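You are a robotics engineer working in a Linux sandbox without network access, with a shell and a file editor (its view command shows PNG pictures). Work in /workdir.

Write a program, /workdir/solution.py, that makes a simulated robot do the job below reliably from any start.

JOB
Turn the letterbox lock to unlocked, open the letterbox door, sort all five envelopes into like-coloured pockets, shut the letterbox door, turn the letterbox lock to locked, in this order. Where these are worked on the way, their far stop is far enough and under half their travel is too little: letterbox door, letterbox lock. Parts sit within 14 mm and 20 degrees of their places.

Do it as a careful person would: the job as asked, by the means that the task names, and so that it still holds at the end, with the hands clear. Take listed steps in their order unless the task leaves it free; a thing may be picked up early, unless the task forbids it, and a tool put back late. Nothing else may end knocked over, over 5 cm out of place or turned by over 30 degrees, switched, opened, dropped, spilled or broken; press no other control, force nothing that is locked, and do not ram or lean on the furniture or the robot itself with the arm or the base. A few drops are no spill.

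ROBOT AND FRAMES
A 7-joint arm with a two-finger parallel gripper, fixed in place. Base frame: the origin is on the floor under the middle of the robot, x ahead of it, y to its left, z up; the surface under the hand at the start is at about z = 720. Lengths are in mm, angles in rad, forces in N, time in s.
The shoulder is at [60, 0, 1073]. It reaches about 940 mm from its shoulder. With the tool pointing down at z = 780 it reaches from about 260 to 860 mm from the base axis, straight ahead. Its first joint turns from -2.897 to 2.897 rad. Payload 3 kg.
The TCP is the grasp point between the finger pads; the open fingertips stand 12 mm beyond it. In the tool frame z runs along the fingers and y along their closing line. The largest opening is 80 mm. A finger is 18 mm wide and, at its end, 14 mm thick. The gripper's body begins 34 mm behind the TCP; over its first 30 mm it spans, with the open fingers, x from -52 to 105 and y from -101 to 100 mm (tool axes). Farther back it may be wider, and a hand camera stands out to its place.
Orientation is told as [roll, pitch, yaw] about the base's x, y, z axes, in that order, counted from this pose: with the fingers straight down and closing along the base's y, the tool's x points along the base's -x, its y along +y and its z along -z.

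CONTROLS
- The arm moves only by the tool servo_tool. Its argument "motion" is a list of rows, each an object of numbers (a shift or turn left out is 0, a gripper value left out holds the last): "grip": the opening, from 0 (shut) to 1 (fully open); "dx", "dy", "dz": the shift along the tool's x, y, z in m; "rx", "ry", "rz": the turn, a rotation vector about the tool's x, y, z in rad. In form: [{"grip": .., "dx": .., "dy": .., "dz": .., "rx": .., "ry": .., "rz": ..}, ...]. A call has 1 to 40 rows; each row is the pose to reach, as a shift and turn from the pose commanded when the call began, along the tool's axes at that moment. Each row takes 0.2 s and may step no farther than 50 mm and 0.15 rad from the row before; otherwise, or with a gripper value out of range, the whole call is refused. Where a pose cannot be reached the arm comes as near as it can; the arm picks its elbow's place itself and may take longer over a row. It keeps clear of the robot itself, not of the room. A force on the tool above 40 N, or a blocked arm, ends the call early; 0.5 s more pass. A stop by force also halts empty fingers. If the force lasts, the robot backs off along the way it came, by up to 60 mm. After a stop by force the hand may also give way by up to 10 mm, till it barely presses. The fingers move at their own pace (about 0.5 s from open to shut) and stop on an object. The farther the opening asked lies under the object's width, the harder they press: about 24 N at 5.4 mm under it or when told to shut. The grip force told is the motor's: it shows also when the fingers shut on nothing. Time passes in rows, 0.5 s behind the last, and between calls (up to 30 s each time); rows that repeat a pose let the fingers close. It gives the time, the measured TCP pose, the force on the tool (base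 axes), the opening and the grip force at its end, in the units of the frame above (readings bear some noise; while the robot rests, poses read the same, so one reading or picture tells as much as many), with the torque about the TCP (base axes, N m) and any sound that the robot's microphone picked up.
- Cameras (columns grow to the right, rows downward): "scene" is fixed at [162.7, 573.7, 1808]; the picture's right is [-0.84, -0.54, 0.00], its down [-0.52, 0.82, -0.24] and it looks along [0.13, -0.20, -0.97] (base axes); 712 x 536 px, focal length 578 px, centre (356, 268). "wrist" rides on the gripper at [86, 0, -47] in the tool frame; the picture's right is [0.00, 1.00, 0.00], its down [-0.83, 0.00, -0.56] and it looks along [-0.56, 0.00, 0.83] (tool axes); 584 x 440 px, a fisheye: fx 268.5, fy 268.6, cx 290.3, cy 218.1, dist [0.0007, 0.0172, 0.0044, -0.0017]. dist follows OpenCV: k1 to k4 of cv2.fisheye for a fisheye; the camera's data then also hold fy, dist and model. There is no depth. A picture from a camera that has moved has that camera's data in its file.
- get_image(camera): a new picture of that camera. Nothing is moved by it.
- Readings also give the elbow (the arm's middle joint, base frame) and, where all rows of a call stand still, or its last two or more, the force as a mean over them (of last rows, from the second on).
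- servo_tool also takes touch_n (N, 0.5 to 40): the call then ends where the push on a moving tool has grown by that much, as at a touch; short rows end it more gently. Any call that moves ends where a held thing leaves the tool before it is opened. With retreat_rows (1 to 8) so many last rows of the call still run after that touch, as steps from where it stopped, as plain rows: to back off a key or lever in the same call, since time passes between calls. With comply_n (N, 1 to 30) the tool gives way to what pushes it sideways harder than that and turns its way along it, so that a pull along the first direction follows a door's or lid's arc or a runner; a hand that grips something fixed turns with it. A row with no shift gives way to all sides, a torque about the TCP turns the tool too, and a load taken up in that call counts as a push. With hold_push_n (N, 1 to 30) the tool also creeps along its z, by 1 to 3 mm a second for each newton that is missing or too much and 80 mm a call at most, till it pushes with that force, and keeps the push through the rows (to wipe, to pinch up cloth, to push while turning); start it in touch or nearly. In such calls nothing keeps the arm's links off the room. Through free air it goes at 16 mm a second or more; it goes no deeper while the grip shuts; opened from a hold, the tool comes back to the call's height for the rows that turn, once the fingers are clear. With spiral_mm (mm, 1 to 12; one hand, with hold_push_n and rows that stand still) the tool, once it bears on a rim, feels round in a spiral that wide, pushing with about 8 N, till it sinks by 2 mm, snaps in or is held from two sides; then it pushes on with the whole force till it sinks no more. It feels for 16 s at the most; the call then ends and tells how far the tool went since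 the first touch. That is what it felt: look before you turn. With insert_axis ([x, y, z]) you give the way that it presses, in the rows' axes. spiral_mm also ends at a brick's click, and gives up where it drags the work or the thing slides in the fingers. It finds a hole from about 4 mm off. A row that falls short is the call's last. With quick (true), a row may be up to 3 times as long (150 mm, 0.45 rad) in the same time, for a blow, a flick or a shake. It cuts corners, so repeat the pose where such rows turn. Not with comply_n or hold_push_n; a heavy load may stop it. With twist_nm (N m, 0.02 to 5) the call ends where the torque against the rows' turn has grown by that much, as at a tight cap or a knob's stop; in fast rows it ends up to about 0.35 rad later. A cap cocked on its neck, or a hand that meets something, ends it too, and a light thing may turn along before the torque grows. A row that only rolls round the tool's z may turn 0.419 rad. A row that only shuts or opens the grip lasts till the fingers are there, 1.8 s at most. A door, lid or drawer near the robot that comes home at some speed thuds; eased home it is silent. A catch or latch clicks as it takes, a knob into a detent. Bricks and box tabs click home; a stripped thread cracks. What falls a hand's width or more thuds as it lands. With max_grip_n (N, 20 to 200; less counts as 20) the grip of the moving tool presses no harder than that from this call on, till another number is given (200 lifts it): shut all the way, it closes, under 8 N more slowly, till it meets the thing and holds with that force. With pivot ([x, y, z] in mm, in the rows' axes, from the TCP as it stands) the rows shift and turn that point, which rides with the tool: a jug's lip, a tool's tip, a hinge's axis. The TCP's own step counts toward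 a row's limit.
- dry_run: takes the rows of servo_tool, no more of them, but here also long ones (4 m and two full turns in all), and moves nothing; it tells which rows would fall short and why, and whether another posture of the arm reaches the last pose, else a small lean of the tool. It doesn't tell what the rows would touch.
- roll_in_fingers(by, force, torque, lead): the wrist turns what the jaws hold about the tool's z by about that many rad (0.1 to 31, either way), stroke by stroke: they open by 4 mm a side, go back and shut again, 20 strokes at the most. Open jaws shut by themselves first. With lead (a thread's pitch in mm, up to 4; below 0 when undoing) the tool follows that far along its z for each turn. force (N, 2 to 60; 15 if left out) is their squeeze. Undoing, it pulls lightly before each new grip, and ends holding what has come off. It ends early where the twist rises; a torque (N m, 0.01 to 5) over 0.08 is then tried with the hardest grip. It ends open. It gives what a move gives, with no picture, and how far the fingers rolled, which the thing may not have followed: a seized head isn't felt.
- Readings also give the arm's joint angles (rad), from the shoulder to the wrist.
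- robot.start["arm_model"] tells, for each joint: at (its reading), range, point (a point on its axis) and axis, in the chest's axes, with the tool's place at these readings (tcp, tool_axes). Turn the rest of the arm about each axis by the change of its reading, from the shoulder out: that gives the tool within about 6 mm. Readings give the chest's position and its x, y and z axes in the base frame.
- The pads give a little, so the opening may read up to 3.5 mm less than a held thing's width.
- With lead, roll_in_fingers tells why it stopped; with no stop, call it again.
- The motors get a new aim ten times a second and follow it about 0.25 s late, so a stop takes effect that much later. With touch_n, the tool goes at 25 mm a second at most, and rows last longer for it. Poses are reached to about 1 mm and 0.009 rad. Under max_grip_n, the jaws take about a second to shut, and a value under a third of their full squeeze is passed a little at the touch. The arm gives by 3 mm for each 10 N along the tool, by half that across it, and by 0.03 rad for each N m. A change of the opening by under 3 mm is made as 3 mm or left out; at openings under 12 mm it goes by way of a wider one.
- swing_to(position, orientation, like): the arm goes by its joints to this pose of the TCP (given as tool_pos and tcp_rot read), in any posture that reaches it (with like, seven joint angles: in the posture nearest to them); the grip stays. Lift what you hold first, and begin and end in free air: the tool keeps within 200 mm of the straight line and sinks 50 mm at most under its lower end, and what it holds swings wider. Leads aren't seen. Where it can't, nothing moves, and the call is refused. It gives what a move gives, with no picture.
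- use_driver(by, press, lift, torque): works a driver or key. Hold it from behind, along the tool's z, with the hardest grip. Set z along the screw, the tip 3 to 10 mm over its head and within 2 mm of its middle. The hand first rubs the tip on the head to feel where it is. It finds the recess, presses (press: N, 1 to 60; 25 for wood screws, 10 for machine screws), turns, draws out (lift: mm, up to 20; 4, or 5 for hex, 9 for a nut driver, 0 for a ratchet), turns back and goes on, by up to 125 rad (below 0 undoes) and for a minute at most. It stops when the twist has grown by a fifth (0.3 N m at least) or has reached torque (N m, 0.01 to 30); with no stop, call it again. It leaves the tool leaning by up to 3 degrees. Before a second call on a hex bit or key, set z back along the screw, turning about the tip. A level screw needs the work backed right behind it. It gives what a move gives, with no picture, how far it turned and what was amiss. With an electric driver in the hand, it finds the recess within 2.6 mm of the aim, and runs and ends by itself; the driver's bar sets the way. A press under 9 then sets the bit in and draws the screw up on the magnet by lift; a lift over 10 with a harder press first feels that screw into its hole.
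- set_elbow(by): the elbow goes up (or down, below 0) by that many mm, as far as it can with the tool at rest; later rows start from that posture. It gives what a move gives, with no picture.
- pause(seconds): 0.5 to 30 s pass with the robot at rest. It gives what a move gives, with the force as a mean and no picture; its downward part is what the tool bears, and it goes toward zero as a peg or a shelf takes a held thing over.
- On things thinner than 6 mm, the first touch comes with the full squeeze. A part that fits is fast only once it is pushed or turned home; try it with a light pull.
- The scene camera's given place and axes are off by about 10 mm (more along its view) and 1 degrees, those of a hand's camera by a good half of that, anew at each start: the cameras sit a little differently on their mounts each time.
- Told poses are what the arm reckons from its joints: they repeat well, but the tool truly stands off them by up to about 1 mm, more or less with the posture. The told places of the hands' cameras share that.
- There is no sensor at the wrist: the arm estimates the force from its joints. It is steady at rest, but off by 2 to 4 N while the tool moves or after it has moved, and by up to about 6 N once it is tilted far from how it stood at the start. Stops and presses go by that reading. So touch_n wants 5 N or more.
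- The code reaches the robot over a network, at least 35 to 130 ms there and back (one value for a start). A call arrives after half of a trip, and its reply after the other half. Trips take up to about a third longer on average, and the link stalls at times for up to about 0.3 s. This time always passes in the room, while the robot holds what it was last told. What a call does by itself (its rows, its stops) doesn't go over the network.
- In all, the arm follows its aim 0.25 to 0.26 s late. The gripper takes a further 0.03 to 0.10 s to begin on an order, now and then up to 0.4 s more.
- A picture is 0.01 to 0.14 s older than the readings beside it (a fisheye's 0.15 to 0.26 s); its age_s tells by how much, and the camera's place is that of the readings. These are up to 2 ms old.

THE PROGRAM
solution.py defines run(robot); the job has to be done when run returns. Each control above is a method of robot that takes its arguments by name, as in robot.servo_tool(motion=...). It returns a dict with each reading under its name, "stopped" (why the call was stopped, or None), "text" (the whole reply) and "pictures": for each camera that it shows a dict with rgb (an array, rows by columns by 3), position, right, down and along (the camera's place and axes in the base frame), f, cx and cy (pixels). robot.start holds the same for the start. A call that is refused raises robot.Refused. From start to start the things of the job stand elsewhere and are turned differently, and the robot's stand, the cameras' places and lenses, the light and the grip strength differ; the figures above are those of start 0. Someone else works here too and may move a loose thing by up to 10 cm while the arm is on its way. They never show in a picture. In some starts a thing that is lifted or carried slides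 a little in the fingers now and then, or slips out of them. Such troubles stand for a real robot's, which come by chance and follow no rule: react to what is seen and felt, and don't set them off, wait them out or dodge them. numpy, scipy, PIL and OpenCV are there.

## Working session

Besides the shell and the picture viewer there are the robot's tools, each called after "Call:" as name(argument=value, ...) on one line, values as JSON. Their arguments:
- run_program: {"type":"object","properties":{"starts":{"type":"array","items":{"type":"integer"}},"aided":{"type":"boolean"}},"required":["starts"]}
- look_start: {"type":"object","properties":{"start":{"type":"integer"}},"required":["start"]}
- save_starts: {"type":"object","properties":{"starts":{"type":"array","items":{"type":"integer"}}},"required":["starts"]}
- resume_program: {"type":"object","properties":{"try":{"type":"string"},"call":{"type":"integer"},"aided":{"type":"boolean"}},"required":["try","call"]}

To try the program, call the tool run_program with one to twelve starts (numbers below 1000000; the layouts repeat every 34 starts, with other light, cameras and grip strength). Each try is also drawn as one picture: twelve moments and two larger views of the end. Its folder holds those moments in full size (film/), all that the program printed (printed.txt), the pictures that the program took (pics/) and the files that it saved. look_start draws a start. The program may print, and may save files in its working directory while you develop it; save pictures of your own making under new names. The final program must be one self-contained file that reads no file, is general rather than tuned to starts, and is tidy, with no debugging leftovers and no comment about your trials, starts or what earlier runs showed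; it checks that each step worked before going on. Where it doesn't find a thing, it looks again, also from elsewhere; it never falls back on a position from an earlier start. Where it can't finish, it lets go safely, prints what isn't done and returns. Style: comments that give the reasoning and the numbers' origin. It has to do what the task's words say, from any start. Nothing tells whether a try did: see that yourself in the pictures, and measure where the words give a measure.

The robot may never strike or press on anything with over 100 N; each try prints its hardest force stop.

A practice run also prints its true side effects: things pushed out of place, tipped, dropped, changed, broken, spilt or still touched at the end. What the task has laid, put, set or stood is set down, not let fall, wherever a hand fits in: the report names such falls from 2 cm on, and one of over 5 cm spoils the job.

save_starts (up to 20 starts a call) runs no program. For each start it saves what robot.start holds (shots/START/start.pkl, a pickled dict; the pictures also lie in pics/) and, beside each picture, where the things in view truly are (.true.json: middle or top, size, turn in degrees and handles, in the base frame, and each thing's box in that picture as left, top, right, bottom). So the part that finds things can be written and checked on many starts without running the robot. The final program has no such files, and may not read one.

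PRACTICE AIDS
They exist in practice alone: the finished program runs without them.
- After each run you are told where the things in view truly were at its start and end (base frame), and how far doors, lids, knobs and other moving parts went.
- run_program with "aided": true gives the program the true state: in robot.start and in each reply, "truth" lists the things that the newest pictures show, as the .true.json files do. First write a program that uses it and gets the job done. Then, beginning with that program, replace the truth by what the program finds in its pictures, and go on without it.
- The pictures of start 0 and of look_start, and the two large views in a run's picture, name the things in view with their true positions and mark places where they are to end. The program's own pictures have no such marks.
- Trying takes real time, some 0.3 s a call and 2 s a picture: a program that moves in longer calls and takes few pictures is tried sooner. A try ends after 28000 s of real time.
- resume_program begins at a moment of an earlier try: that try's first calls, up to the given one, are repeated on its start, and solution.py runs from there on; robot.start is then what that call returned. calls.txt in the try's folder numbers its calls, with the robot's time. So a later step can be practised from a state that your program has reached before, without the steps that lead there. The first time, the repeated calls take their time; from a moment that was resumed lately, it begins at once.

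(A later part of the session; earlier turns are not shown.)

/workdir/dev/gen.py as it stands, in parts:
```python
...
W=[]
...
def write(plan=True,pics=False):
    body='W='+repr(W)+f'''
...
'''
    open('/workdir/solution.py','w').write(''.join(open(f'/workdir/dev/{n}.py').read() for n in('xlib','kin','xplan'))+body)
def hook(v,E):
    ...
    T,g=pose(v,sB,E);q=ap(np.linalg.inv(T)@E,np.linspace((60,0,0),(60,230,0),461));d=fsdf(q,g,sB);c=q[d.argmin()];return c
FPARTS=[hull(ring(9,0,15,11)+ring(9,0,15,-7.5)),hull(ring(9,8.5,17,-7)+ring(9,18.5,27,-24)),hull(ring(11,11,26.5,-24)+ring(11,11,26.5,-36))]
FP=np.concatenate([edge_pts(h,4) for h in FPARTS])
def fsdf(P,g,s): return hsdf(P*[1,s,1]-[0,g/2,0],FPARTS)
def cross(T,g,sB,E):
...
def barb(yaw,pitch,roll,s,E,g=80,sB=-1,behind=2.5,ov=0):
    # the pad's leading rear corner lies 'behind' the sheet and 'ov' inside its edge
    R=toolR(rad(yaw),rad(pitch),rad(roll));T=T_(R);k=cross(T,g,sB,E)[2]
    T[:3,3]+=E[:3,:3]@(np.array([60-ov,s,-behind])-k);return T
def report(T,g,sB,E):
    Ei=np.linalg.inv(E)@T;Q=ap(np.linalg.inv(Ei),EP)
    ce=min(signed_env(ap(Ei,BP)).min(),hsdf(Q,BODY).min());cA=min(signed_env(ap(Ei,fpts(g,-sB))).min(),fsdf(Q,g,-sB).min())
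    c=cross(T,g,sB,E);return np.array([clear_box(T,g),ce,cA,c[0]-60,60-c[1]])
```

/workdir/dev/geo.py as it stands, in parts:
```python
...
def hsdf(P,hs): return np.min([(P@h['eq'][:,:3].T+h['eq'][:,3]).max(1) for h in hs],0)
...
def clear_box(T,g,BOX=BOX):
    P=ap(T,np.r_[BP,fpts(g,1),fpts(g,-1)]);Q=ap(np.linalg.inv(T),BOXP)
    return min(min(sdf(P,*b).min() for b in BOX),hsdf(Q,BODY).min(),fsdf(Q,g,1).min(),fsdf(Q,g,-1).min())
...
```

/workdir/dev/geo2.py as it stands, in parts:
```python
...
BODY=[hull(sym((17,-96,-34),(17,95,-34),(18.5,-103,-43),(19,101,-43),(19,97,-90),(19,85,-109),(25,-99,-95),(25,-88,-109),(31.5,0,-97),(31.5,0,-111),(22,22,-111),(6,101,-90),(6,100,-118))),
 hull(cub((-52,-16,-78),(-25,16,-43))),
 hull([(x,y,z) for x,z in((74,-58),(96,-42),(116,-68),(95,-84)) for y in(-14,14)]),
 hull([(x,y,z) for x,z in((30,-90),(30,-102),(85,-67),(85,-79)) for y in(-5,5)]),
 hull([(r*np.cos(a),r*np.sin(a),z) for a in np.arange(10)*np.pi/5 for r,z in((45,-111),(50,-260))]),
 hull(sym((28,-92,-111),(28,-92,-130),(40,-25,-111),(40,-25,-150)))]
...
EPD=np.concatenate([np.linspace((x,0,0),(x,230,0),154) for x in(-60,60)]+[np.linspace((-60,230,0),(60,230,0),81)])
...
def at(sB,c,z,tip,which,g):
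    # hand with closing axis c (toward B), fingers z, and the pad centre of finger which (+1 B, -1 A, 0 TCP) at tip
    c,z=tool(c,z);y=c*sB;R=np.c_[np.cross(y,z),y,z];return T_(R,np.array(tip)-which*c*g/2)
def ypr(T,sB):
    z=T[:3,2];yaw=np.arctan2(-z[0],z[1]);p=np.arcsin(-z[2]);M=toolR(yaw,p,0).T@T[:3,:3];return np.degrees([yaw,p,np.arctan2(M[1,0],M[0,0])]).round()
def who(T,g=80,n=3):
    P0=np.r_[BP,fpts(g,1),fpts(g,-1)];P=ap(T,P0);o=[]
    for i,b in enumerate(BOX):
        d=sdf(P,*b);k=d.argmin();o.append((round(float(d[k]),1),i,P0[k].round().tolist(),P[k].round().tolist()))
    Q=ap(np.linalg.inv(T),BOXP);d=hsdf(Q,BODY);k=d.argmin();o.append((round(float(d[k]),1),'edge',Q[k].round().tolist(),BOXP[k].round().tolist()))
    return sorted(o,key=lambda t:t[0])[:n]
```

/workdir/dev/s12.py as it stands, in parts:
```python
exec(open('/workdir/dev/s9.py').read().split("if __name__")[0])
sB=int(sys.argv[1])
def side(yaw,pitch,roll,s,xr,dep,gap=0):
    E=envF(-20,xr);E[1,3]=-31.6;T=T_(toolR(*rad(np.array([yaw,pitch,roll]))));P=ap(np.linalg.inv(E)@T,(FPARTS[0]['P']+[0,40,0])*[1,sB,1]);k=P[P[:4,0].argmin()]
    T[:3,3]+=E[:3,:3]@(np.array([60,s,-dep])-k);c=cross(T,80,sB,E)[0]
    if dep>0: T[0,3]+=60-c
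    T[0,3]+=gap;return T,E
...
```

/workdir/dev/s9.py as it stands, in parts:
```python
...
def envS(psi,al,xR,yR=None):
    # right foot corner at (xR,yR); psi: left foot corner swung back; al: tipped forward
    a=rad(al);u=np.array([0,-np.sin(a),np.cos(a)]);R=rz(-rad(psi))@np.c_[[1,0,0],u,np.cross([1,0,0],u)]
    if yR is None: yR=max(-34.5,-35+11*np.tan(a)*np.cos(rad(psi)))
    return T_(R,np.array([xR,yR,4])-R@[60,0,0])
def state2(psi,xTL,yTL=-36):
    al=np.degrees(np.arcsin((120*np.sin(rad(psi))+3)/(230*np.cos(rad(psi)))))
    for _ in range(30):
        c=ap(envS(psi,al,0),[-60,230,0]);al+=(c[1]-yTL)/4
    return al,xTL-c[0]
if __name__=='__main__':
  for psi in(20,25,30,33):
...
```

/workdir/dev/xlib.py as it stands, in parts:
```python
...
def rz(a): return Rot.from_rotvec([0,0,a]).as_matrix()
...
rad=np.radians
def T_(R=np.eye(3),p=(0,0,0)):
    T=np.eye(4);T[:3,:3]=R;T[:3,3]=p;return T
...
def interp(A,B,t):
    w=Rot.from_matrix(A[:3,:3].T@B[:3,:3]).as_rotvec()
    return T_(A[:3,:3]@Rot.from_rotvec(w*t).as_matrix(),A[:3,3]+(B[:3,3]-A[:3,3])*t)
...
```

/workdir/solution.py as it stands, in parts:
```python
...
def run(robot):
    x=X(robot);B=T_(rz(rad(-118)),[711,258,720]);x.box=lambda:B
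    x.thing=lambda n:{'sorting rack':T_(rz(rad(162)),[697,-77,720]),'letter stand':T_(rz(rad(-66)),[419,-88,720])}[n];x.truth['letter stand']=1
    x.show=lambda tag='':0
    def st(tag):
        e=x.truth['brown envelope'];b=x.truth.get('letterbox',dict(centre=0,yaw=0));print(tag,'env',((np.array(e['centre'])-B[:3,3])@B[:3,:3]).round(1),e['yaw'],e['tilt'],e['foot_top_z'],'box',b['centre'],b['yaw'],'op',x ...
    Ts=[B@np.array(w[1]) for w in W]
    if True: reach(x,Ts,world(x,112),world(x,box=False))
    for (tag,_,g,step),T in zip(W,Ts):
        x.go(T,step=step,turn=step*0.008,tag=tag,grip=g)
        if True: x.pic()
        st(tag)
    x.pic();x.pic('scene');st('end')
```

View /workdir/dev/m1.png

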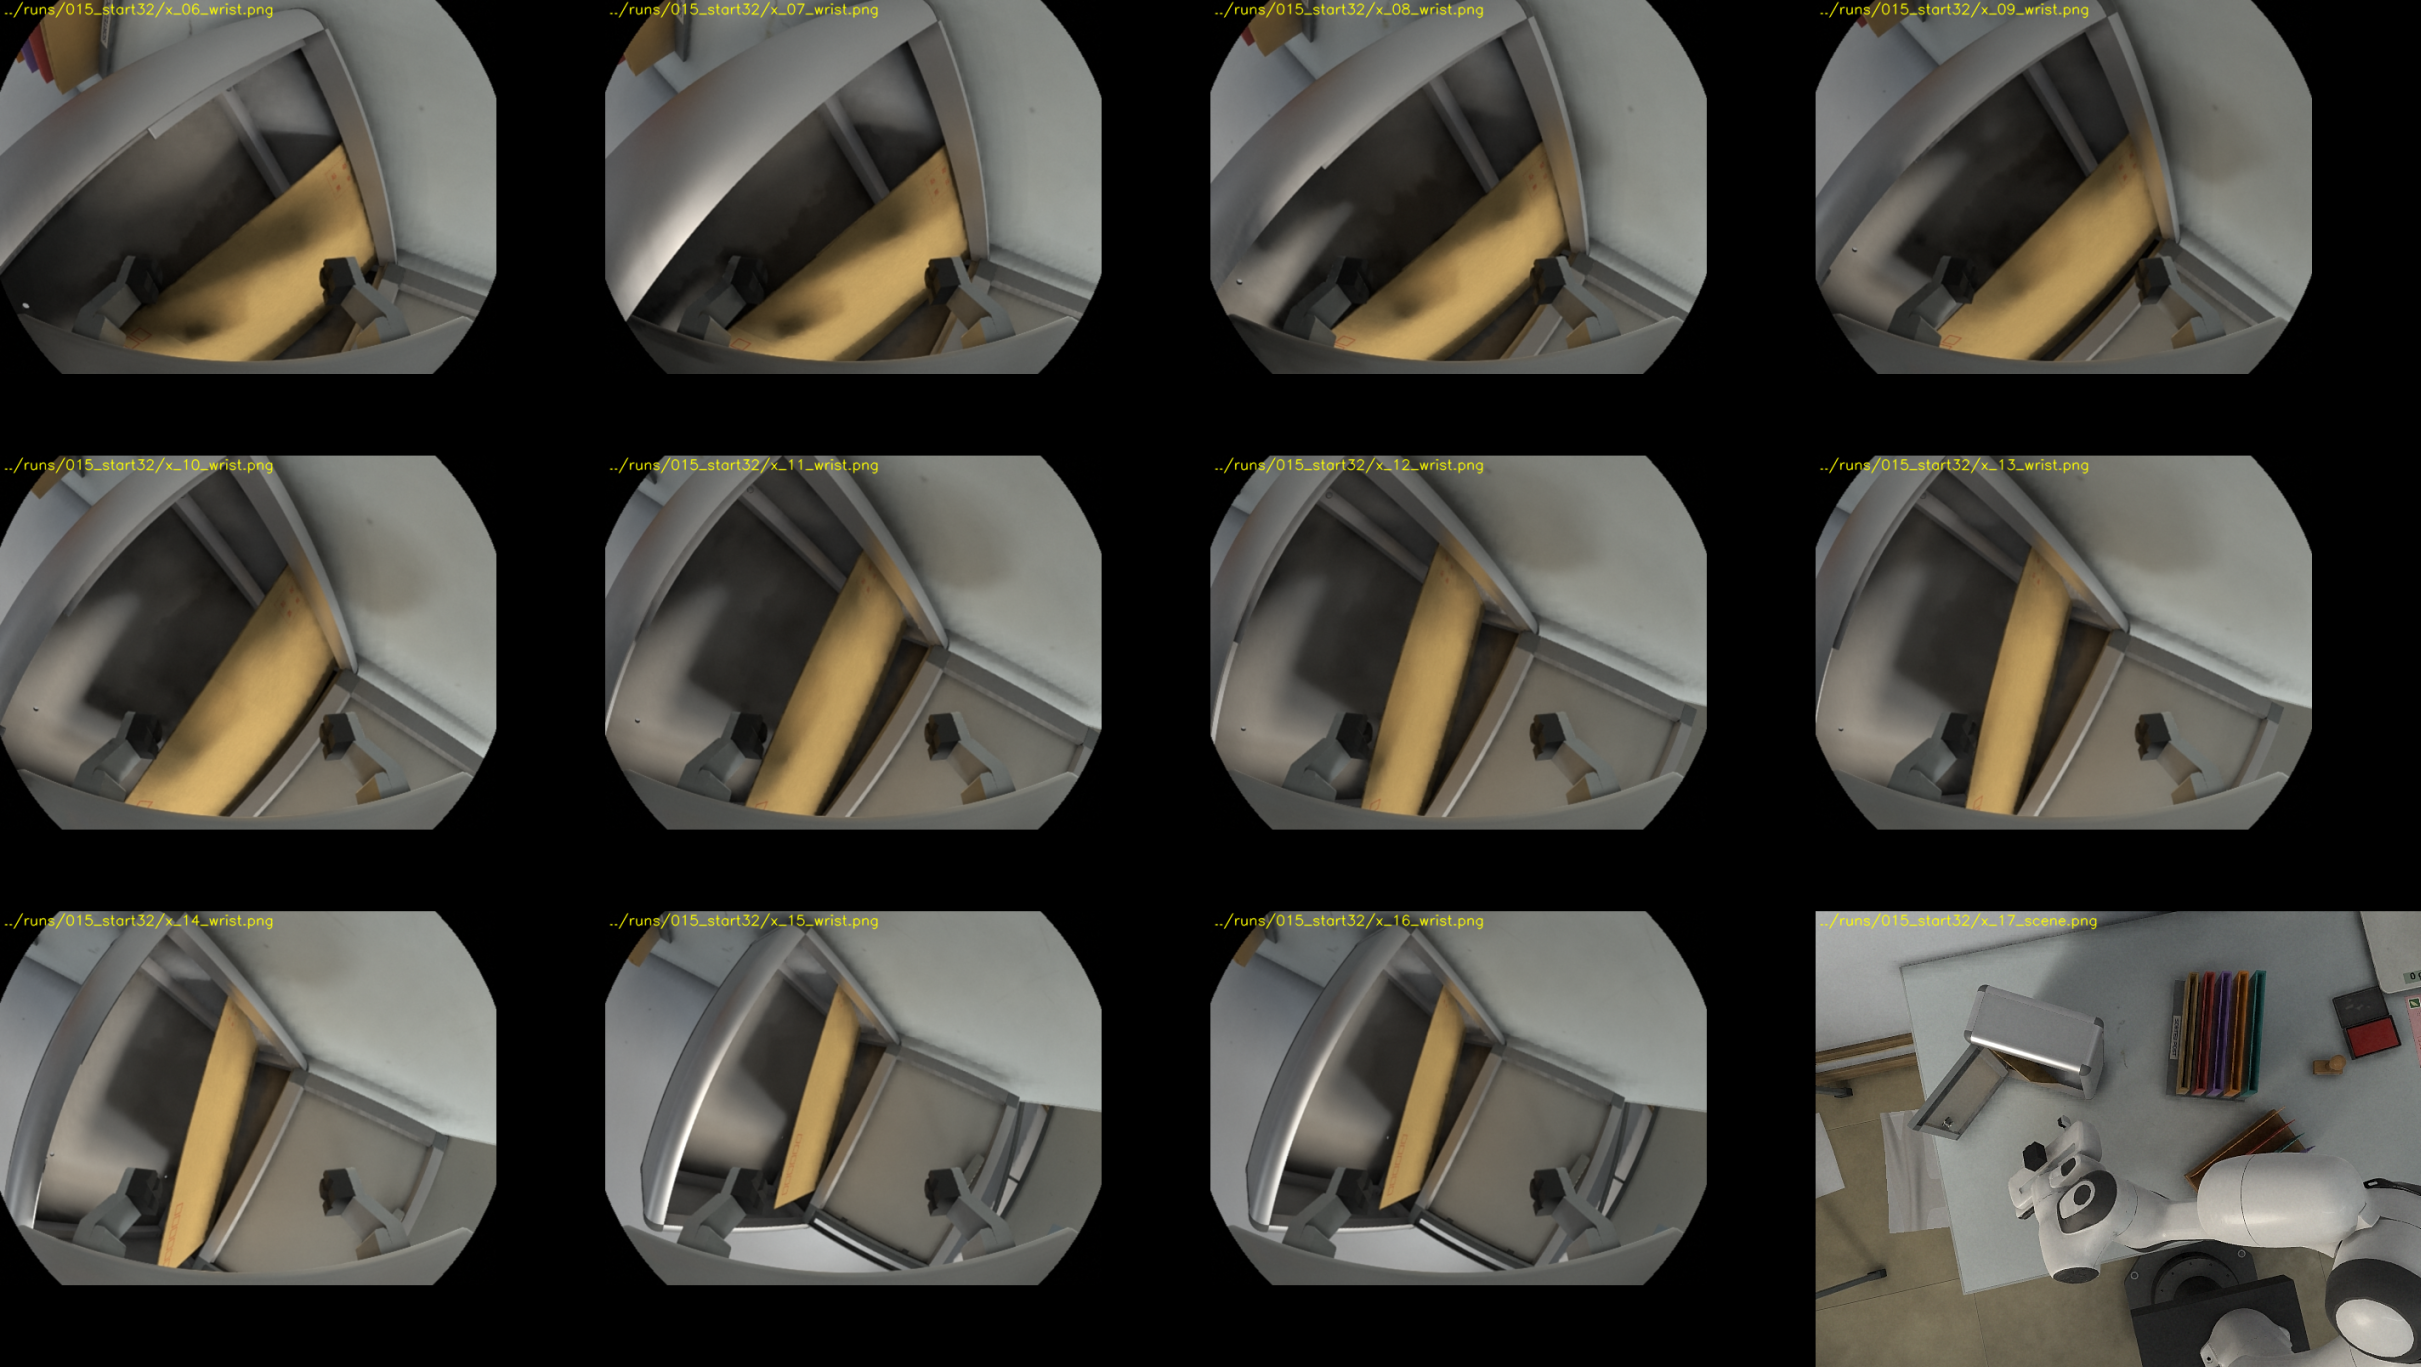

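```bash
cd /workdir/dev && cat > t9.py <<'EOF'
exec(open('geo2.py').read())
import glob
B=T_(rz(rad(-118)),[711,258,720])
def etrue(p):
    e=p['truth']['brown envelope'];t=rad(e['tilt']);y=rad(e['yaw'])
    # tilt = angle of the face normal from the vertical, yaw = its heading
    n=np.array([np.sin(t)*np.cos(y),np.sin(t)*np.sin(y),np.cos(t)]);return e,n
ims=[];S=4
cases=[('013',k) for k in(6,7,8,9,10,11)]+[('015',k) for k in(6,7,8,9,10,11)]
for r,k in cases:
    p=L(f'../runs/{r}_start32/x_{k:02d}_wrist.pkl');e=p['truth']['brown envelope'];c=ap(np.linalg.inv(B),e['centre']);b=p['truth']['letterbox']
    al=e['tilt']-90;psi=0
    if abs(al)>8: psi=(152-e['yaw']+90)%180-90
    if r=='015' and k==10: psi=10;al=3
    a=rad(al);u=np.array([0,-np.sin(a),np.cos(a)]);R=rz(-rad(psi))@np.c_[[1,0,0],u,np.cross([1,0,0],u)];E=T_(R,c-R[:,1]*115)
    T=np.linalg.inv(B)@p['T'];Q=ap(np.linalg.inv(T)@E,np.linspace((60,0,0),(60,230,0),231))
    d1=fsdf(Q,80,-1);d2=hsdf(Q,BODY);print(r,k,'al',al,'psi',psi,c.round(1),'finger',d1.min().round(1),Q[d1.argmin()].round(1),'body',d2.min().round(1),Q[d2.argmin()].round(1),'end',Q[-1].round())
    print('      ',[Q[np.abs(Q[:,1]-y).argmin()].round().tolist() for y in(-40,-50,-60,-70,-85,-100)])
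EOF
python t9.py
```

```text
013 6 al -20 psi 0.0 [-13.6   8.6 112. ] finger 0.5 [ -9.5 -40.1   0.8] body 11.4 [-25.9 -73.7 -22.6] end [ -47. -116.  -52.]
       [[-10.0, -40.0, 1.0], [-14.0, -50.0, -6.0], [-19.0, -60.0, -13.0], [-24.0, -70.0, -20.0], [-31.0, -85.0, -31.0], [-39.0, -100.0, -41.0]]
013 7 al -20 psi 0.0 [-13.2   7.7 112. ] finger 1.8 [ -8.9 -38.2  -9.1] body 6.3 [-21.9 -64.9 -27.7] end [ -45. -113.  -61.]
       [[-10.0, -40.0, -10.0], [-14.0, -50.0, -17.0], [-20.0, -60.0, -24.0], [-24.0, -70.0, -31.0], [-31.0, -85.0, -41.0], [-39.0, -100.0, -52.0]]
013 8 al -20 psi 0.0 [-16.8   8.1 112. ] finger -0.7 [ -3.5 -41.3  -6.8] body 4.9 [-20.8 -75.1 -29.1] end [ -42. -117.  -57.]
       [[-3.0, -40.0, -6.0], [-8.0, -50.0, -12.0], [-13.0, -60.0, -19.0], [-18.0, -70.0, -26.0], [-26.0, -85.0, -36.0], [-33.0, -100.0, -45.0]]
013 9 al -16 psi 0.0 [-17.4  -1.3 115. ] finger -1.0 [ -6.3 -41.1  -6.5] body 7.1 [-22.7 -73.9 -27.1] end [ -44. -116.  -54.]
       [[-6.0, -40.0, -6.0], [-11.0, -50.0, -12.0], [-16.0, -60.0, -18.0], [-21.0, -70.0, -25.0], [-28.0, -85.0, -34.0], [-36.0, -100.0, -43.0]]
013 10 al -12 psi 0.0 [-19.4 -10.3 117. ] finger -0.4 [ -8.6 -41.2  -7. ] body 8.3 [-23.7 -73.  -25.9] end [ -44. -115.  -51.]
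       [[-8.0, -40.0, -6.0], [-13.0, -50.0, -12.0], [-18.0, -60.0, -18.0], [-22.0, -70.0, -24.0], [-29.0, -85.0, -33.0], [-36.0, -100.0, -42.0]]
013 11 al -7 psi 0 [-19.6 -20.6 119. ] finger -0.3 [ -8.4 -40.3  -6.6] body 7.4 [-22.9 -72.9 -26.7] end [ -41. -113.  -51.]
       [[-8.0, -40.0, -7.0], [-13.0, -50.0, -13.0], [-17.0, -60.0, -19.0], [-21.0, -70.0, -25.0], [-28.0, -85.0, -34.0], [-35.0, -100.0, -43.0]]
015 6 al -20 psi 0.0 [-29.3   8.2 112. ] finger 0.0 [ -9.  -40.4   1. ] body 11.9 [-26.5 -74.9 -22.1] end [ -46. -112.  -47.]
       [[-9.0, -40.0, 2.0], [-14.0, -50.0, -6.0], [-19.0, -60.0, -12.0], [-24.0, -70.0, -19.0], [-32.0, -85.0, -29.0], [-39.0, -100.0, -39.0]]
015 7 al -20 psi -1.0 [-34.7   9.9 111. ] finger -0.3 [ -8.5 -40.3  -3.6] body 9.6 [-24.7 -70.1 -24.8] end [ -49. -114.  -56.]
       [[-8.0, -40.0, -4.0], [-14.0, -50.0, -11.0], [-19.0, -60.0, -17.0], [-25.0, -70.0, -25.0], [-33.0, -85.0, -35.0], [-41.0, -100.0, -46.0]]
015 8 al -13 psi -4.0 [-36.5  -5.8 118. ] finger -1.0 [ -8.  -41.    6.2] body 15.8 [-29.6 -77.6 -18.2] end [ -54. -119.  -46.]
       [[-8.0, -40.0, 7.0], [-13.0, -50.0, 0.0], [-19.0, -60.0, -6.0], [-25.0, -70.0, -13.0], [-34.0, -85.0, -23.0], [-43.0, -100.0, -33.0]]
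015 9 al -2 psi 0 [-37.8 -26.9 121. ] finger 0.2 [ -8.9 -39.8   4. ] body 14.1 [-28.2 -69.8 -20. ] end [ -56. -113.  -55.]
       [[-9.0, -40.0, 4.0], [-16.0, -50.0, -4.0], [-22.0, -60.0, -12.0], [-28.0, -70.0, -20.0], [-38.0, -85.0, -32.0], [-48.0, -100.0, -44.0]]
015 10 al 3 psi 10 [-42.9 -36.4 122. ] finger 3.8 [ -9.3 -36.2 -10.7] body 7.6 [-23.1 -51.2 -26.8] end [-63. -94. -73.]
       [[-13.0, -40.0, -15.0], [-22.0, -50.0, -26.0], [-31.0, -60.0, -36.0], [-41.0, -70.0, -47.0], [-55.0, -85.0, -63.0], [-63.0, -94.0, -73.0]]
015 11 al 11 psi 21.0 [-49.3 -33.  118. ] finger 5.4 [-11.7 -34.7 -12.9] body 8.4 [-23.8 -41.6 -25.9] end [-73. -69. -79.]
       [[-21.0, -40.0, -23.0], [-38.0, -50.0, -42.0], [-56.0, -60.0, -61.0], [-73.0, -69.0, -79.0], [-73.0, -69.0, -79.0], [-73.0, -69.0, -79.0]]
```

```bash
cd /workdir/dev
sed -i 's/FPARTS=\[hull(ring(9,0,15,11)+ring(9,0,15,-7.5)),hull(ring(9,8.5,17,-7)+ring(9,18.5,27,-24)),hull(ring(11,11,26.5,-24)+ring(11,11,26.5,-36))\]/FPARTS=[hull(ring(9,0,14.5,12)+ring(9,0,14.5,-6)),hull(ring(9,7.5,16,-6)+ring(9,16.5,26,-21)),hull(ring(11,11,26.5,-21)+ring(11,11,26.5,-36))]/' gen.py && grep -c "14.5,12" gen.py
cat > g4.py <<'EOF'
exec(open('/workdir/dev/s12.py').read().split("def evs")[0].replace("int(sys.argv[1])","-1"))
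K=[]
A,E=side(-26,38,-98,128,68,7,4)
K+=[('pre',T_(p=(-8,0,0))@A@T_(p=(0,0,-130)),80,20,None),('near',T_(p=(-6,0,0))@A@T_(p=(0,0,-16)),80,10,E),('out',A@T_(p=(0,0,-12)),80,4,E),('beside',A,80,4,E)]
for v in((-22,42,-85,128,54,8),(-16,47,-75,128,42,9),(-8,51,-66,130,31,9)):
    T,E=side(*v);K.append((f'push{v[4]}',T,80,4,E))
K.append(('deep',barb(-2,52,-63,134,E,80,sB,4,-2),80,4,E))
K.append(('seat',barb(4,52,-60,134,E,80,sB,4,6),80,4,E))
for psi,al,v in((0,-10,(6,43,-59,135,7)),(0,1,(10,36,-57,134,7)),(8,None,(16,36,-49,133,8)),(16,None,(23,36,-40,132,10)),(25,None,(28,36,-34,132,10)),(31,None,(32,36,-33,132,10)),(34,None,(34,36,-33,132,10))):
    if al is None: al,xR=state2(psi,max(-89-psi*.8,-103),-37)
    else: xR=31
    E=envS(psi,al,xR);K.append((f'pull{psi}_{al:.0f}',barb(*v[:4],E,80,sB,0.5,v[4]),80,8,E))
K.append(('off',T_(p=E[:3,0]*5-E[:3,2]*3)@K[-1][1]@T_(p=(0,0,-35)),80,5,E))
K.append(('away',K[-1][1]@T_(p=(0,0,-70)),80,10,E))
if __name__=='__main__':
  for i,(n,T,g,st,e) in enumerate(K):
    cb=min(clear_box(interp(K[i-1][1],T,t),g) for t in np.linspace(0,1,9)) if i else 99
    print(n,ypr(T,sB),T[:3,3].round(1),round(g),'path',round(cb,1),report(T,g,sB,e).round(1) if e is not None else '', e[:3,3]+115*e[:3,1] if e is not None else '')
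    W.append((n,T.round(4).tolist(),g,st))
  write(True,True)
EOF
python g4.py | cut -c1-200
```

```text
1
pre [-26.  38. -98.] [  20.4 -109.4  179.1] 80 path 99  
near [-26.  38. -98.] [ 61.7 -28.6 108.9] 80 path 7.8 [ 16.9  27.2  27.5 939.   11. ] [  8.     7.73 112.06]
out [-26.  38. -98.] [ 69.1 -25.8 106.4] 80 path 12.6 [12.6 23.7 23.5  4.3  3.6] [  8.     7.73 112.06]
beside [-26.  38. -98.] [ 73.3 -17.3  99. ] 80 path 10.0 [10.  13.2 14.5  4.  -0.5] [  8.     7.73 112.06]
push54 [-22.  42. -85.] [ 48.1 -15.8  99.4] 80 path 10.0 [14.3 10.4 15.8  0.   2.5] [ -6.     7.73 112.06]
push42 [-16.  47. -75.] [ 31.8 -15.6 102. ] 80 path 12.1 [12.1 11.4 18.7  0.   1.4] [-18.     7.73 112.06]
push31 [ -8.  51. -66.] [ 18.6 -16.  107.1] 80 path 10.8 [10.8 12.5 23.9  0.   0.7] [-29.     7.73 112.06]
deep [ -2.  52. -63.] [21.9 -9.3 99.4] 80 path 4.1 [ 4.1  7.2 17.3  8.5 -2. ] [-29.     7.73 112.06]
seat [  4.  52. -60.] [14.7 -9.9 99.7] 80 path 3.5 [ 3.5  3.2 20.   0.5  6.8] [-29.     7.73 112.06]
pull0_-10 [  6.  43. -59.] [ 13.5 -33.9 104.3] 80 path 3.5 [ 4.3  4.6 25.3 -4.7  8.4] [-29.   -14.53 117.25]
pull0_1 [ 10.  36. -57.] [ 13.1 -56.3 103.4] 80 path 3.4 [ 5.3  3.5 29.2 -4.5  9.5] [-29.   -36.51 118.98]
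pull8_5 [ 16.  36. -49.] [  2.6 -64.9 103.8] 80 path 4.8 [ 7.3  3.7 34.5 -3.3 13.9] [-34.6  -35.53 118.57]
pull16_10 [ 23.  36. -40.] [ -8.7 -74.  104.3] 80 path 6.2 [ 9.3  2.8 38.  -2.1 19.2] [-38.84 -35.11 117.39]
pull25_15 [ 28.  36. -34.] [-11.  -83.8 103.7] 80 path 8.2 [ 9.3  3.4 42.9  1.8 21.6] [-35.69 -34.62 114.85]
pull31_20 [ 32.  36. -33.] [ -9.  -90.3 101. ] 80 path 8.0 [  8.9   4.8  45.7 939.   23. ] [-31.37 -34.29 112.11]
pull34_22 [ 34.  36. -33.] [ -7.4 -93.4  98.9] 80 path 8.7 [  8.7   5.1  47.8 939.   23.5] [-28.68 -34.11 110.27]
off [ 34.  36. -33.] [  14.1 -117.3  120.6] 80 path 8.1 [ 20.9  25.   47.2 939.   -7.8] [-28.68 -34.11 110.27]
away [ 34.  36. -33.] [  45.8 -164.3  161.8] 80 path 20.9 [ 49.5  70.4  52.4  60.3 -60.3] [-28.68 -34.11 110.27]
```

```bash
cd /workdir/dev && sed -i 's/E,80,sB,0.5,v\[4\]/E,80,sB,1.5,v[4]/' g4.py && python g4.py | grep -v '^[a-z0-9_-]* [0-9.]*$' | cut -c1-150 | tail -9
```

```text
pull0_-10 [  6.  43. -59.] [ 13.5 -33.  104.1] 80 path 3.5 [ 4.3  3.7 24.5 -0.1  8.4] [-29.   -14.53 117.25]
pull0_1 [ 10.  36. -57.] [ 13.1 -55.3 103.4] 80 path 3.5 [ 5.3  3.2 28.6  0.5  9.5] [-29.   -36.51 118.98]
pull8_5 [ 16.  36. -49.] [  2.7 -63.9 103.9] 80 path 4.6 [ 7.1  3.5 34.2  0.2 13.9] [-34.6  -35.53 118.57]
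pull16_10 [ 23.  36. -40.] [ -8.4 -73.1 104.5] 80 path 6.0 [ 9.3  2.7 37.4  3.1 19.2] [-38.84 -35.11 117.39]
pull25_15 [ 28.  36. -34.] [-10.6 -82.9 104. ] 80 path 7.6 [  9.2   3.3  42.3 939.   21.6] [-35.69 -34.62 114.85]
pull31_20 [ 32.  36. -33.] [ -8.5 -89.5 101.3] 80 path 7.3 [  8.    4.8  45.1 939.   23. ] [-31.37 -34.29 112.11]
pull34_22 [ 34.  36. -33.] [ -6.9 -92.6  99.3] 80 path 8.0 [  8.6   5.   47.2 939.   23.5] [-28.68 -34.11 110.27]
off [ 34.  36. -33.] [  14.6 -116.6  121. ] 80 path 7.1 [ 20.1  24.   46.8 939.   -7.8] [-28.68 -34.11 110.27]
away [ 34.  36. -33.] [  46.3 -163.5  162.2] 80 path 20.1 [ 49.5  70.3  52.4  60.3 -60.3] [-28.68 -34.11 110.27]
```

Call:
resume_program(try="runs/007_start32", call=45, aided=true)

```text
start 32: the program ran to its end; ended at 89 s after 42 calls; force stops 0; side effects: none; picture: runs/016_start32/film.png
truly, at the start (base frame, mm): letterbox door middle [677.0, 274.0, 858.0], turned to 0.0 degrees (shut 0.0, open 112.0); sorting rack middle [697.0, -77.0, 776.0], turned 162.0 degrees; brown envelope middle [721.0, 246.0, 832.0], turned 156.0 degrees; red envelope middle [437.0, -80.0, 781.0], turned -66.0 degrees; purple envelope middle [379.0, -106.0, 781.0], turned -66.0 degrees; orange envelope middle [466.0, -67.0, 781.0], turned -66.0 degrees; teal envelope middle [408.0, -93.0, 781.0], turned -66.0 degrees; black key middle [645.0, 224.0, 863.0], turned -24.0 degrees; letterbox middle [717.0, 256.0, 866.0], turned -114.0 degrees
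truly, at the end (base frame, mm): letterbox lock middle [612.0, 462.0, 855.0], turned to 81.7 degrees (shut 0.0, open 90.0); letterbox door middle [656.0, 420.0, 858.0], turned to 111.9 degrees (shut 0.0, open 112.0); sorting rack middle [697.0, -77.0, 776.0], turned 162.0 degrees; brown envelope middle [700.0, 300.0, 833.0], turned -60.0 degrees; red envelope middle [437.0, -80.0, 781.0], turned -66.0 degrees; purple envelope middle [379.0, -106.0, 781.0], turned -66.0 degrees; orange envelope middle [466.0, -67.0, 781.0], turned -66.0 degrees; teal envelope middle [408.0, -93.0, 781.0], turned -66.0 degrees; letterbox middle [711.0, 258.0, 866.0], turned -118.0 degrees; letter stand middle [419.0, -88.0, 738.0], turned -66.0 degrees
truly, parts that move: letterbox door turns from 0 (shut) to 112 (open) degrees: 0 at the start, 0 to 112 on the way, 111.9 at the end; letterbox lock turns from 0 (shut) to 90 (open) degrees: 81.7 at the start, 81.7 to 81.7 on the way, 81.7 at the end
posture [ 2.92 47.07  0.37  0.46] [-0.18  0.94  1.12  1.85 -1.63  1.72  0.72] [-0.69  0.84  1.27  2.42 -2.36  1.04  1.52]
   joint error 0.06221548607473859
pre env [  8.3   7.8 112. ] 152.0 70 [724.0, 940.0] box [711.0, 258.0, 866.0] -118.0 op 80.0 t 61.4
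near env [  8.3   7.8 112. ] 152.0 70 [724.0, 940.0] box [711.0, 258.0, 866.0] -118.0 op 80.0 t 64.5
out env [  8.3   7.8 112. ] 152.0 70 [724.0, 940.0] box [711.0, 258.0, 866.0] -118.0 op 80.0 t 65.9
beside env [  8.3   7.8 112. ] 152.0 70 [724.0, 940.0] box [711.0, 258.0, 866.0] -118.0 op 80.0 t 67.3
push54 env [ -5.6   8.4 112. ] 152.0 70 [724.0, 940.0] box [711.0, 258.0, 866.0] -118.0 op 80.0 t 69.4
push42 env [-18.1   8.5 112. ] 152.0 70 [724.0, 940.0] box [711.0, 258.0, 866.0] -118.0 op 80.0 t 71.2
push31 env [-29.3   8.2 112. ] 152.0 70 [724.0, 940.0] box [711.0, 258.0, 866.0] -118.0 op 80.0 t 72.8
deep env [-29.3   8.2 112. ] 152.0 70 [724.0, 940.0] box [711.0, 258.0, 866.0] -118.0 op 80.0 t 74.1
seat env [-29.3   8.2 112. ] 152.0 70 [724.0, 940.0] box [711.0, 258.0, 866.0] -118.0 op 80.0 t 75.5
pull0_-10 env [-29.6 -14.6 118. ] 152.0 81 [725.0, 952.0] box [711.0, 258.0, 866.0] -118.0 op 80.0 t 76.8
pull0_1 env [-30.4 -36.5 120. ] -28.0 92 [725.0, 954.0] box [711.0, 258.0, 866.0] -118.0 op 80.0 t 78.4
pull8_5 env [-33.2 -33.5 119. ] -38.0 96 [724.0, 953.0] box [711.0, 258.0, 866.0] -118.0 op 80.0 t 79.5
pull16_10 env [-36.3 -31.8 117. ] -48.0 101 [724.0, 950.0] box [711.0, 258.0, 866.0] -118.0 op 80.0 t 80.9
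pull25_15 env [-32.8 -29.9 113. ] -60.0 108 [724.0, 943.0] box [711.0, 258.0, 866.0] -118.0 op 80.0 t 82.1
pull31_20 env [-33.2 -31.3 112. ] -60.0 109 [723.0, 942.0] box [711.0, 258.0, 866.0] -118.0 op 80.0 t 83.0
pull34_22 env [-34.5 -33.1 111. ] -60.0 109 [722.0, 940.0] box [711.0, 258.0, 866.0] -118.0 op 80.0 t 84.0
off env [-31.9 -29.4 113. ] -60.0 108 [724.0, 942.0] box [711.0, 258.0, 866.0] -118.0 op 80.0 t 86.4
away env [-31.9 -29.4 113. ] -60.0 108 [724.0, 942.0] box [711.0, 258.0, 866.0] -118.0 op 80.0 t 88.5
end env [-31.9 -29.4 113. ] -60.0 108 [724.0, 942.0] box [711.0, 258.0, 866.0] -118.0 op 80.0 t 88.5
```

```bash
cd /workdir/dev
cat > s14.py <<'EOF'
exec(open('/workdir/dev/s9.py').read().split("if __name__")[0])
def envC(psi,al,c):
    E=envS(psi,al,0);E[:3,3]=np.array(c)-115*E[:3,1];return E
E2=envC(32,18.3,(-31.9,-29.4,113))
def pin(v,sB,E):
    th,s,dep,m1,m2=v;w,u,n=E[:3,:3].T;z=-(np.cos(rad(th))*w+np.sin(rad(th))*u);y=np.cross(n,z)
    T=at(sB,-n,z,ap(E,[60-dep,s,0]),0,0);T[:3,:3]=Rot.from_rotvec(rad(m1)*y+rad(m2)*z).as_matrix()@T[:3,:3];return T
G=np.stack(np.meshgrid(np.linspace(-8.5,8.5,12),0,np.linspace(-5.5,11.5,12)),-1).reshape(-1,3)
def evp(v,sB,E):
    T=pin(v,sB,E);Q=ap(np.linalg.inv(T)@E,EPD);P=ap(np.linalg.inv(E)@T,G)
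    return clear_box(T,16),hsdf(Q,BODY).min(),np.clip(np.minimum(60-P[:,0],230-P[:,1])/1.5+.5,0,1).mean()
def cost(v,sB,E,a):
    cb,ce,ar=evp(v,sB,E);return np.hypot(v[3],v[4])+4*max(0,2-cb)+4*max(0,3-ce)+100*max(0,a-ar)
if __name__=='__main__':
  sB=int(sys.argv[1])
  for a in(0.35,0.7):
    for v in((25,228,2,10,0),(50,185,4,10,0),(65,140,2,10,0),(10,200,2,20,0)):
        v=np.array(v,float)
        for _ in range(2): r=minimize(cost,v,args=(sB,E2,a),method='Nelder-Mead',options=dict(maxfev=350,initial_simplex=np.r_[[v],v+np.diag([6,-8,3,4,4])]));v=r.x
        T=pin(v,sB,E2);print(sB,a,v.round(1),np.round(evp(v,sB,E2),2),ypr(T,sB),T[:3,3].round(),who(T,16,1),flush=True)
EOF
(python s14.py 1 > o1.txt &  python s14.py -1 > o2.txt; wait); sed 's/np.float64//g' o1.txt o2.txt; tail -5 ../runs/016_start32/calls.txt
```

```text
1 0.35 [ 26.2 227.   -3.6   9.9   0. ] [ 2.   35.89  0.35] [ 39.  21. 156.] [  3. -93. 219.] [(2.0, 7, [17.0, 95.0, -34.0], [73.0, -52.0, 282.0])]
1 0.35 [ 48.8 174.4   6.3  10.4  -5.5] [2.   3.02 0.93] [ 26.  40. 140.] [  4. -74. 169.] [(2.0, 7, [19.0, 98.0, -74.0], [63.0, -52.0, 277.0])]
1 0.35 [ 64.3 140.9  -3.8   9.8  -4.8] [2.   3.   0.35] [ 13.  52. 128.] [ 18. -70. 138.] [(2.0, 'edge', [-20.0, 100.0, -79.0], [92.0, -50.0, 241.0])]
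1 0.35 [ 36.5 225.4  -3.8  11.4  -4.2] [ 2.14 34.35  0.37] [ 33.  29. 147.] [  4. -93. 218.] [(2.1, 7, [17.0, 95.0, -34.0], [62.0, -52.0, 292.0])]
1 0.7 [ 24.8 224.5   2.4  11.9  -1.7] [ 2.  29.6  0.7] [ 38.  19. 154.] [ -1. -89. 217.] [(2.0, 3, [-18.0, 98.0, -38.0], [91.0, -52.0, 255.0])]
1 0.7 [ 48.8 174.4   6.3  10.4  -5.5] [2.   3.02 0.93] [ 26.  40. 140.] [  4. -74. 169.] [(2.0, 7, [19.0, 98.0, -74.0], [63.0, -52.0, 277.0])]
1 0.7 [ 56.3 133.4   1.8  16.2  -6.8] [2.   3.   0.72] [ 15.  42. 129.] [ 14. -65. 130.] [(2.0, 'edge', [-19.0, 101.0, -66.0], [92.0, -50.0, 223.0])]
1 0.7 [ 40.4 204.3   0.7  12.8   3.7] [ 2.  17.1  0.7] [ 29.  32. 152.] [  4. -85. 198.] [(2.0, 'edge', [-18.0, 97.0, -34.0], [92.0, -50.0, 241.0])]
-1 0.35 [ 25.6 225.2  -4.6  10.4   0.8] [ 2.   36.01  0.35] [ 39.  20. -23.] [  5. -93. 218.] [(2.0, 3, [17.0, -96.0, -34.0], [93.0, -52.0, 250.0])]
-1 0.35 [ 50.4 191.8   4.3  15.    5.2] [2.   4.12 0.86] [ 20.  39. -34.] [  3. -79. 186.] [(2.0, 7, [-19.0, -102.0, -50.0], [69.0, -47.0, 275.0])]
-1 0.35 [ 53.4 137.3   2.3  19.8  -7.8] [2.   3.   0.76] [ 14.  37. -51.] [ 13. -66. 134.] [(2.0, 3, [19.0, -102.0, -50.0], [90.0, -46.0, 219.0])]
-1 0.35 [ 24.8 224.5  -4.9  10.5   1.4] [ 2.   36.07  0.35] [ 39.  20. -23.] [  5. -93. 217.] [(2.0, 3, [17.0, -96.0, -34.0], [94.0, -52.0, 248.0])]
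-1 0.7 [ 26.1 220.6   0.7  12.6  -1.2] [ 2.  29.4  0.7] [ 37.  20. -26.] [  1. -89. 213.] [(2.0, 7, [-17.0, -96.0, -34.0], [71.0, -52.0, 279.0])]
-1 0.7 [ 50.4 191.8   4.3  15.    5.2] [2.   4.12 0.86] [ 20.  39. -34.] [  3. -79. 186.] [(2.0, 7, [-19.0, -102.0, -50.0], [69.0, -47.0, 275.0])]
-1 0.7 [ 48.4 144.9   6.1  17.7 -10.8] [2.   3.   0.92] [ 20.  34. -49.] [  9. -66. 141.] [(2.0, 3, [20.0, -102.0, -58.0], [90.0, -49.0, 227.0])]
-1 0.7 [ 27.  220.3   0.6  12.5   2. ] [ 2.  29.1  0.7] [ 36.  21. -23.] [  1. -89. 213.] [(2.0, 3, [17.0, -96.0, -34.0], [91.0, -52.0, 246.0])]
83 86.5 s get_image
84 88.5 s servo_tool
85 88.7 s get_image
86 88.8 s get_image
87 89.0 s get_image
```

```bash
cd /workdir/dev && cat > g5.py <<'EOF'
exec(open('/workdir/dev/s14.py').read().split("if __name__")[0])
SH=np.stack(np.meshgrid(np.linspace(-60,60,61),np.linspace(0,230,116),0),-1).reshape(-1,3)
def envclear(E):
    P=ap(E,SH);d=[sdf(P,*b) for b in BOX];i=int(np.argmin([x.min() for x in d]));return round(d[i].min(),1),i,SH[d[i].argmin()][:2].round().tolist()
def held(v,sB,E): return np.linalg.inv(pin(np.r_[v[:3],0,0],sB,E))@E
def psial(E): n=-E[:3,2];return np.degrees([np.arctan2(n[0],n[1]),np.arcsin(n[2])]).round()
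if __name__=='__main__':
  for sB,v in((-1,(50.4,191.8,4.3,15,5.2)),(-1,(48.4,144.9,6.1,17.7,-10.8)),(1,(48.8,174.4,6.3,10.4,-5.5)),(-1,(26,220.6,.7,12.6,-1.2))):
    T=pin(v,sB,E2);Hd=held(v,sB,E2);E=T@Hd;print(sB,psial(E),'LF,RF,TL,TR',ap(E,[(-60,0,0),(60,0,0),(-60,230,0),(60,230,0)]).round().tolist(),envclear(E))
EOF
python g5.py | sed 's/np.float64//g'
```

```text
Traceback (most recent call last):
  File "/workdir/dev/g5.py", line 1, in <module>
    exec(open('/workdir/dev/s14.py').read().split("if __name__")[0])
    ~~~~^^^^^^^^^^^^^^^^^^^^^^^^^^^^^^^^^^^^^^^^^^^^^^^^^^^^^^^^^^^^
  File "<string>", line 1
    exec(open('/workdir/dev/s9.py').read().split("
                                                 ^
SyntaxError: unterminated string literal (detected at line 1)
```

```bash
cd /workdir/dev && sed -i 's/split("if __name__")\[0\])/rsplit("if __name__",1)[0])/' g5.py && python g5.py | sed 's/np.float64//g'
```

```text
-1 [47. 26.] LF,RF,TL,TR [[-32.0, 72.0, 25.0], [54.0, -12.0, 14.0], [-89.0, -13.0, 230.0], [-4.0, -96.0, 220.0]] ((-6.5), 8, [-48.0, 28.0])
-1 [37. 39.] LF,RF,TL,TR [[-35.0, 76.0, 32.0], [63.0, 7.0, 28.0], [-113.0, -45.0, 211.0], [-15.0, -114.0, 208.0]] ((-7.3), 0, [-50.0, 214.0])
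1 [35. 30.] LF,RF,TL,TR [[-43.0, 64.0, 20.0], [55.0, -4.0, 18.0], [-105.0, -33.0, 220.0], [-6.0, -100.0, 218.0]] ((-6.5), 8, [-54.0, 16.0])
-1 [44. 25.] LF,RF,TL,TR [[-36.0, 68.0, 21.0], [53.0, -12.0, 13.0], [-90.0, -13.0, 230.0], [-1.0, -93.0, 222.0]] ((-6.5), 8, [-58.0, 38.0])
```

```bash
cd /workdir/dev && cat > g6.py <<'EOF'
exec(open('/workdir/dev/g5.py').read().rsplit("if __name__",1)[0])
sB=-1;v=(50.4,191.8,4.3,15,5.2);T=pin(v,sB,E2);Hd=held(v,sB,E2);w=E2[:3,0]
K=[('pre',T_(p=(15,-15,0))@T@T_(p=(0,0,-70)),24,15),('near',T@T_(p=(0,0,-35)),24,8),('at',T,24,4),('g12',T,12,4),('shut',T,0,4),('shut',T,0,4)]
for d in((6,-13,3),(12,-26,6),(25,-40,12),(45,-65,18),(80,-110,25),(110,-170,40)): K.append((f'out{d[1]}',T_(p=d)@T,0,8))
for i,(n,T,g,st) in enumerate(K):
    cb=min(clear_box(interp(K[i-1][1],T,t),g) for t in np.linspace(0,1,9)) if i else 99
    Q=ap(np.linalg.inv(T)@E2,SH)
    print(n,ypr(T,sB),T[:3,3].round(1),round(g),'path',round(cb,1),envclear(T@Hd) if g==0 else np.round([hsdf(Q,BODY).min(),fsdf(Q,g,1).min(),fsdf(Q,g,-1).min()],1))
    W.append((n,T.round(4).tolist(),g,st))
write(False,True)
s=open('/workdir/solution.py').read().replace("tag=tag,grip=g)","tag=tag,grip=g,max_grip_n=20)").replace("e['foot_top_z'],'box',b['centre'],b['yaw']","e['foot_top_z'],'box',b['centre'],b['yaw'],b.get('tilt'),x.last['grasp_force']");open('/workdir/solution.py','w').write(s)
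EOF
python g6.py | sed 's/np.float64//g'
```

```text
pre [ 20.  39. -34.] [  35.7 -145.4  230.2] 24 path 99 [87.5 41.5 41.5]
near [ 20.  39. -34.] [  11.6 -104.9  208.1] 24 path 15.4 [37.7 12.9  7. ]
at [ 20.  39. -34.] [  2.6 -79.4 185.9] 24 path 0.7 [4.2 6.1 8.8]
g12 [ 20.  39. -34.] [  2.6 -79.4 185.9] 12 path 2.0 [4.2 1.8 3.8]
shut [ 20.  39. -34.] [  2.6 -79.4 185.9] 0 path 2.0 ((-6.5), 8, [-48.0, 28.0])
shut [ 20.  39. -34.] [  2.6 -79.4 185.9] 0 path 2.0 ((-6.5), 8, [-48.0, 28.0])
out-13 [ 20.  39. -34.] [  8.6 -92.4 188.9] 0 path 1.5 ((-6.5), 8, [-56.0, 8.0])
out-26 [ 20.  39. -34.] [  14.6 -105.4  191.9] 0 path 5.6 ((0.7), 8, [-60.0, 0.0])
out-40 [ 20.  39. -34.] [  27.6 -119.4  197.9] 0 path 14.1 ((6.4), 14, [-58.0, 230.0])
out-65 [ 20.  39. -34.] [  47.6 -144.4  203.9] 0 path 24.9 ((14.3), 3, [36.0, 0.0])
out-110 [ 20.  39. -34.] [  82.6 -189.4  210.9] 0 path 45.9 ((21.8), 3, [-20.0, 0.0])
out-170 [ 20.  39. -34.] [ 112.6 -249.4  225.9] 0 path 71.0 ((49.6), 3, [-60.0, 0.0])
```

Call:
resume_program(try="runs/016_start32", call=87, aided=true)

```text
start 32: the program ran to its end; ended at 113 s after 26 calls; force stops 0; side effects: letter is still touched; picture: runs/017_start32/film.png
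truly, at the start (base frame, mm): letterbox door middle [677.0, 274.0, 858.0], turned to 0.0 degrees (shut 0.0, open 112.0); sorting rack middle [697.0, -77.0, 776.0], turned 162.0 degrees; brown envelope middle [721.0, 246.0, 832.0], turned 156.0 degrees; red envelope middle [437.0, -80.0, 781.0], turned -66.0 degrees; purple envelope middle [379.0, -106.0, 781.0], turned -66.0 degrees; orange envelope middle [466.0, -67.0, 781.0], turned -66.0 degrees; teal envelope middle [408.0, -93.0, 781.0], turned -66.0 degrees; black key middle [645.0, 224.0, 863.0], turned -24.0 degrees; letterbox middle [717.0, 256.0, 866.0], turned -114.0 degrees
truly, at the end (base frame, mm): letterbox lock middle [438.0, 375.0, 855.0], turned to 81.7 degrees (shut 0.0, open 90.0); letterbox door middle [496.0, 358.0, 858.0], turned to 88.3 degrees (shut 0.0, open 112.0); sorting rack middle [697.0, -77.0, 776.0], turned 162.0 degrees; brown envelope middle [498.0, 258.0, 875.0], turned -79.0 degrees; red envelope middle [437.0, -80.0, 781.0], turned -66.0 degrees; purple envelope middle [379.0, -106.0, 781.0], turned -66.0 degrees; orange envelope middle [466.0, -67.0, 781.0], turned -66.0 degrees; teal envelope middle [408.0, -93.0, 781.0], turned -66.0 degrees; letterbox middle [580.0, 228.0, 866.0], turned -115.0 degrees; letter stand middle [419.0, -88.0, 738.0], turned -66.0 degrees
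truly, parts that move: letterbox door turns from 0 (shut) to 112 (open) degrees: 0 at the start, 0 to 112 on the way, 88.3 at the end; letterbox lock turns from 0 (shut) to 90 (open) degrees: 81.7 at the start, 81.7 to 81.7 on the way, 81.7 at the end
pre env [-31.9 -29.4 113. ] -60.0 108 [724.0, 942.0] box [711.0, 258.0, 866.0] -118.0 0 0.0 op 45.0 t 90.6
near env [-31.9 -29.4 113. ] -60.0 108 [724.0, 942.0] box [711.0, 258.0, 866.0] -118.0 0 0.0 op 25.0 t 92.9
at env [-31.9 -29.4 113. ] -60.0 108 [724.0, 942.0] box [711.0, 258.0, 866.0] -118.0 0 0.0 op 25.0 t 95.5
g12 env [-31.9 -29.4 113. ] -60.0 108 [724.0, 942.0] box [711.0, 258.0, 866.0] -118.0 0 0.2 op 12.0 t 96.7
shut env [-22.  -16.2 119. ] -62.0 117 [734.0, 944.0] box [712.0, 255.0, 866.0] -123.0 0 18.7 op 1.7 t 99.3
shut env [-22.  -16.2 120. ] -62.0 117 [734.0, 945.0] box [712.0, 255.0, 866.0] -123.0 0 18.7 op 1.7 t 100.3
out-13 env [-16.2 -31.3 122. ] -64.0 114 [735.0, 949.0] box [697.0, 255.0, 867.0] -124.0 1 19.0 op 1.7 t 101.5
out-26 env [ -9.2 -44.5 124. ] -66.0 113 [736.0, 951.0] box [682.0, 255.0, 868.0] -125.0 2 18.2 op 1.6 t 102.6
out-40 env [  6.  -60.2 128. ] -70.0 110 [739.0, 956.0] box [659.0, 251.0, 870.0] -127.0 5 18.0 op 1.0 t 105.2
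out-65 env [ 27.2 -87.4 131. ] -76.0 107 [740.0, 962.0] box [626.0, 245.0, 872.0] -128.0 7 18.1 op 1.0 t 107.0
out-110 env [  69.  -127.6  139. ] -80.0 112 [751.0, 968.0] box [580.0, 228.0, 866.0] -115.0 0 36.9 op 0.3 t 109.8
out-170 env [ 100.  -188.1  155. ] -79.0 113 [767.0, 983.0] box [580.0, 228.0, 866.0] -115.0 0 36.5 op 0.3 t 112.4
end env [ 100.  -188.1  155. ] -79.0 113 [767.0, 983.0] box [580.0, 228.0, 866.0] -115.0 0 36.5 op 0.3 t 112.4
```

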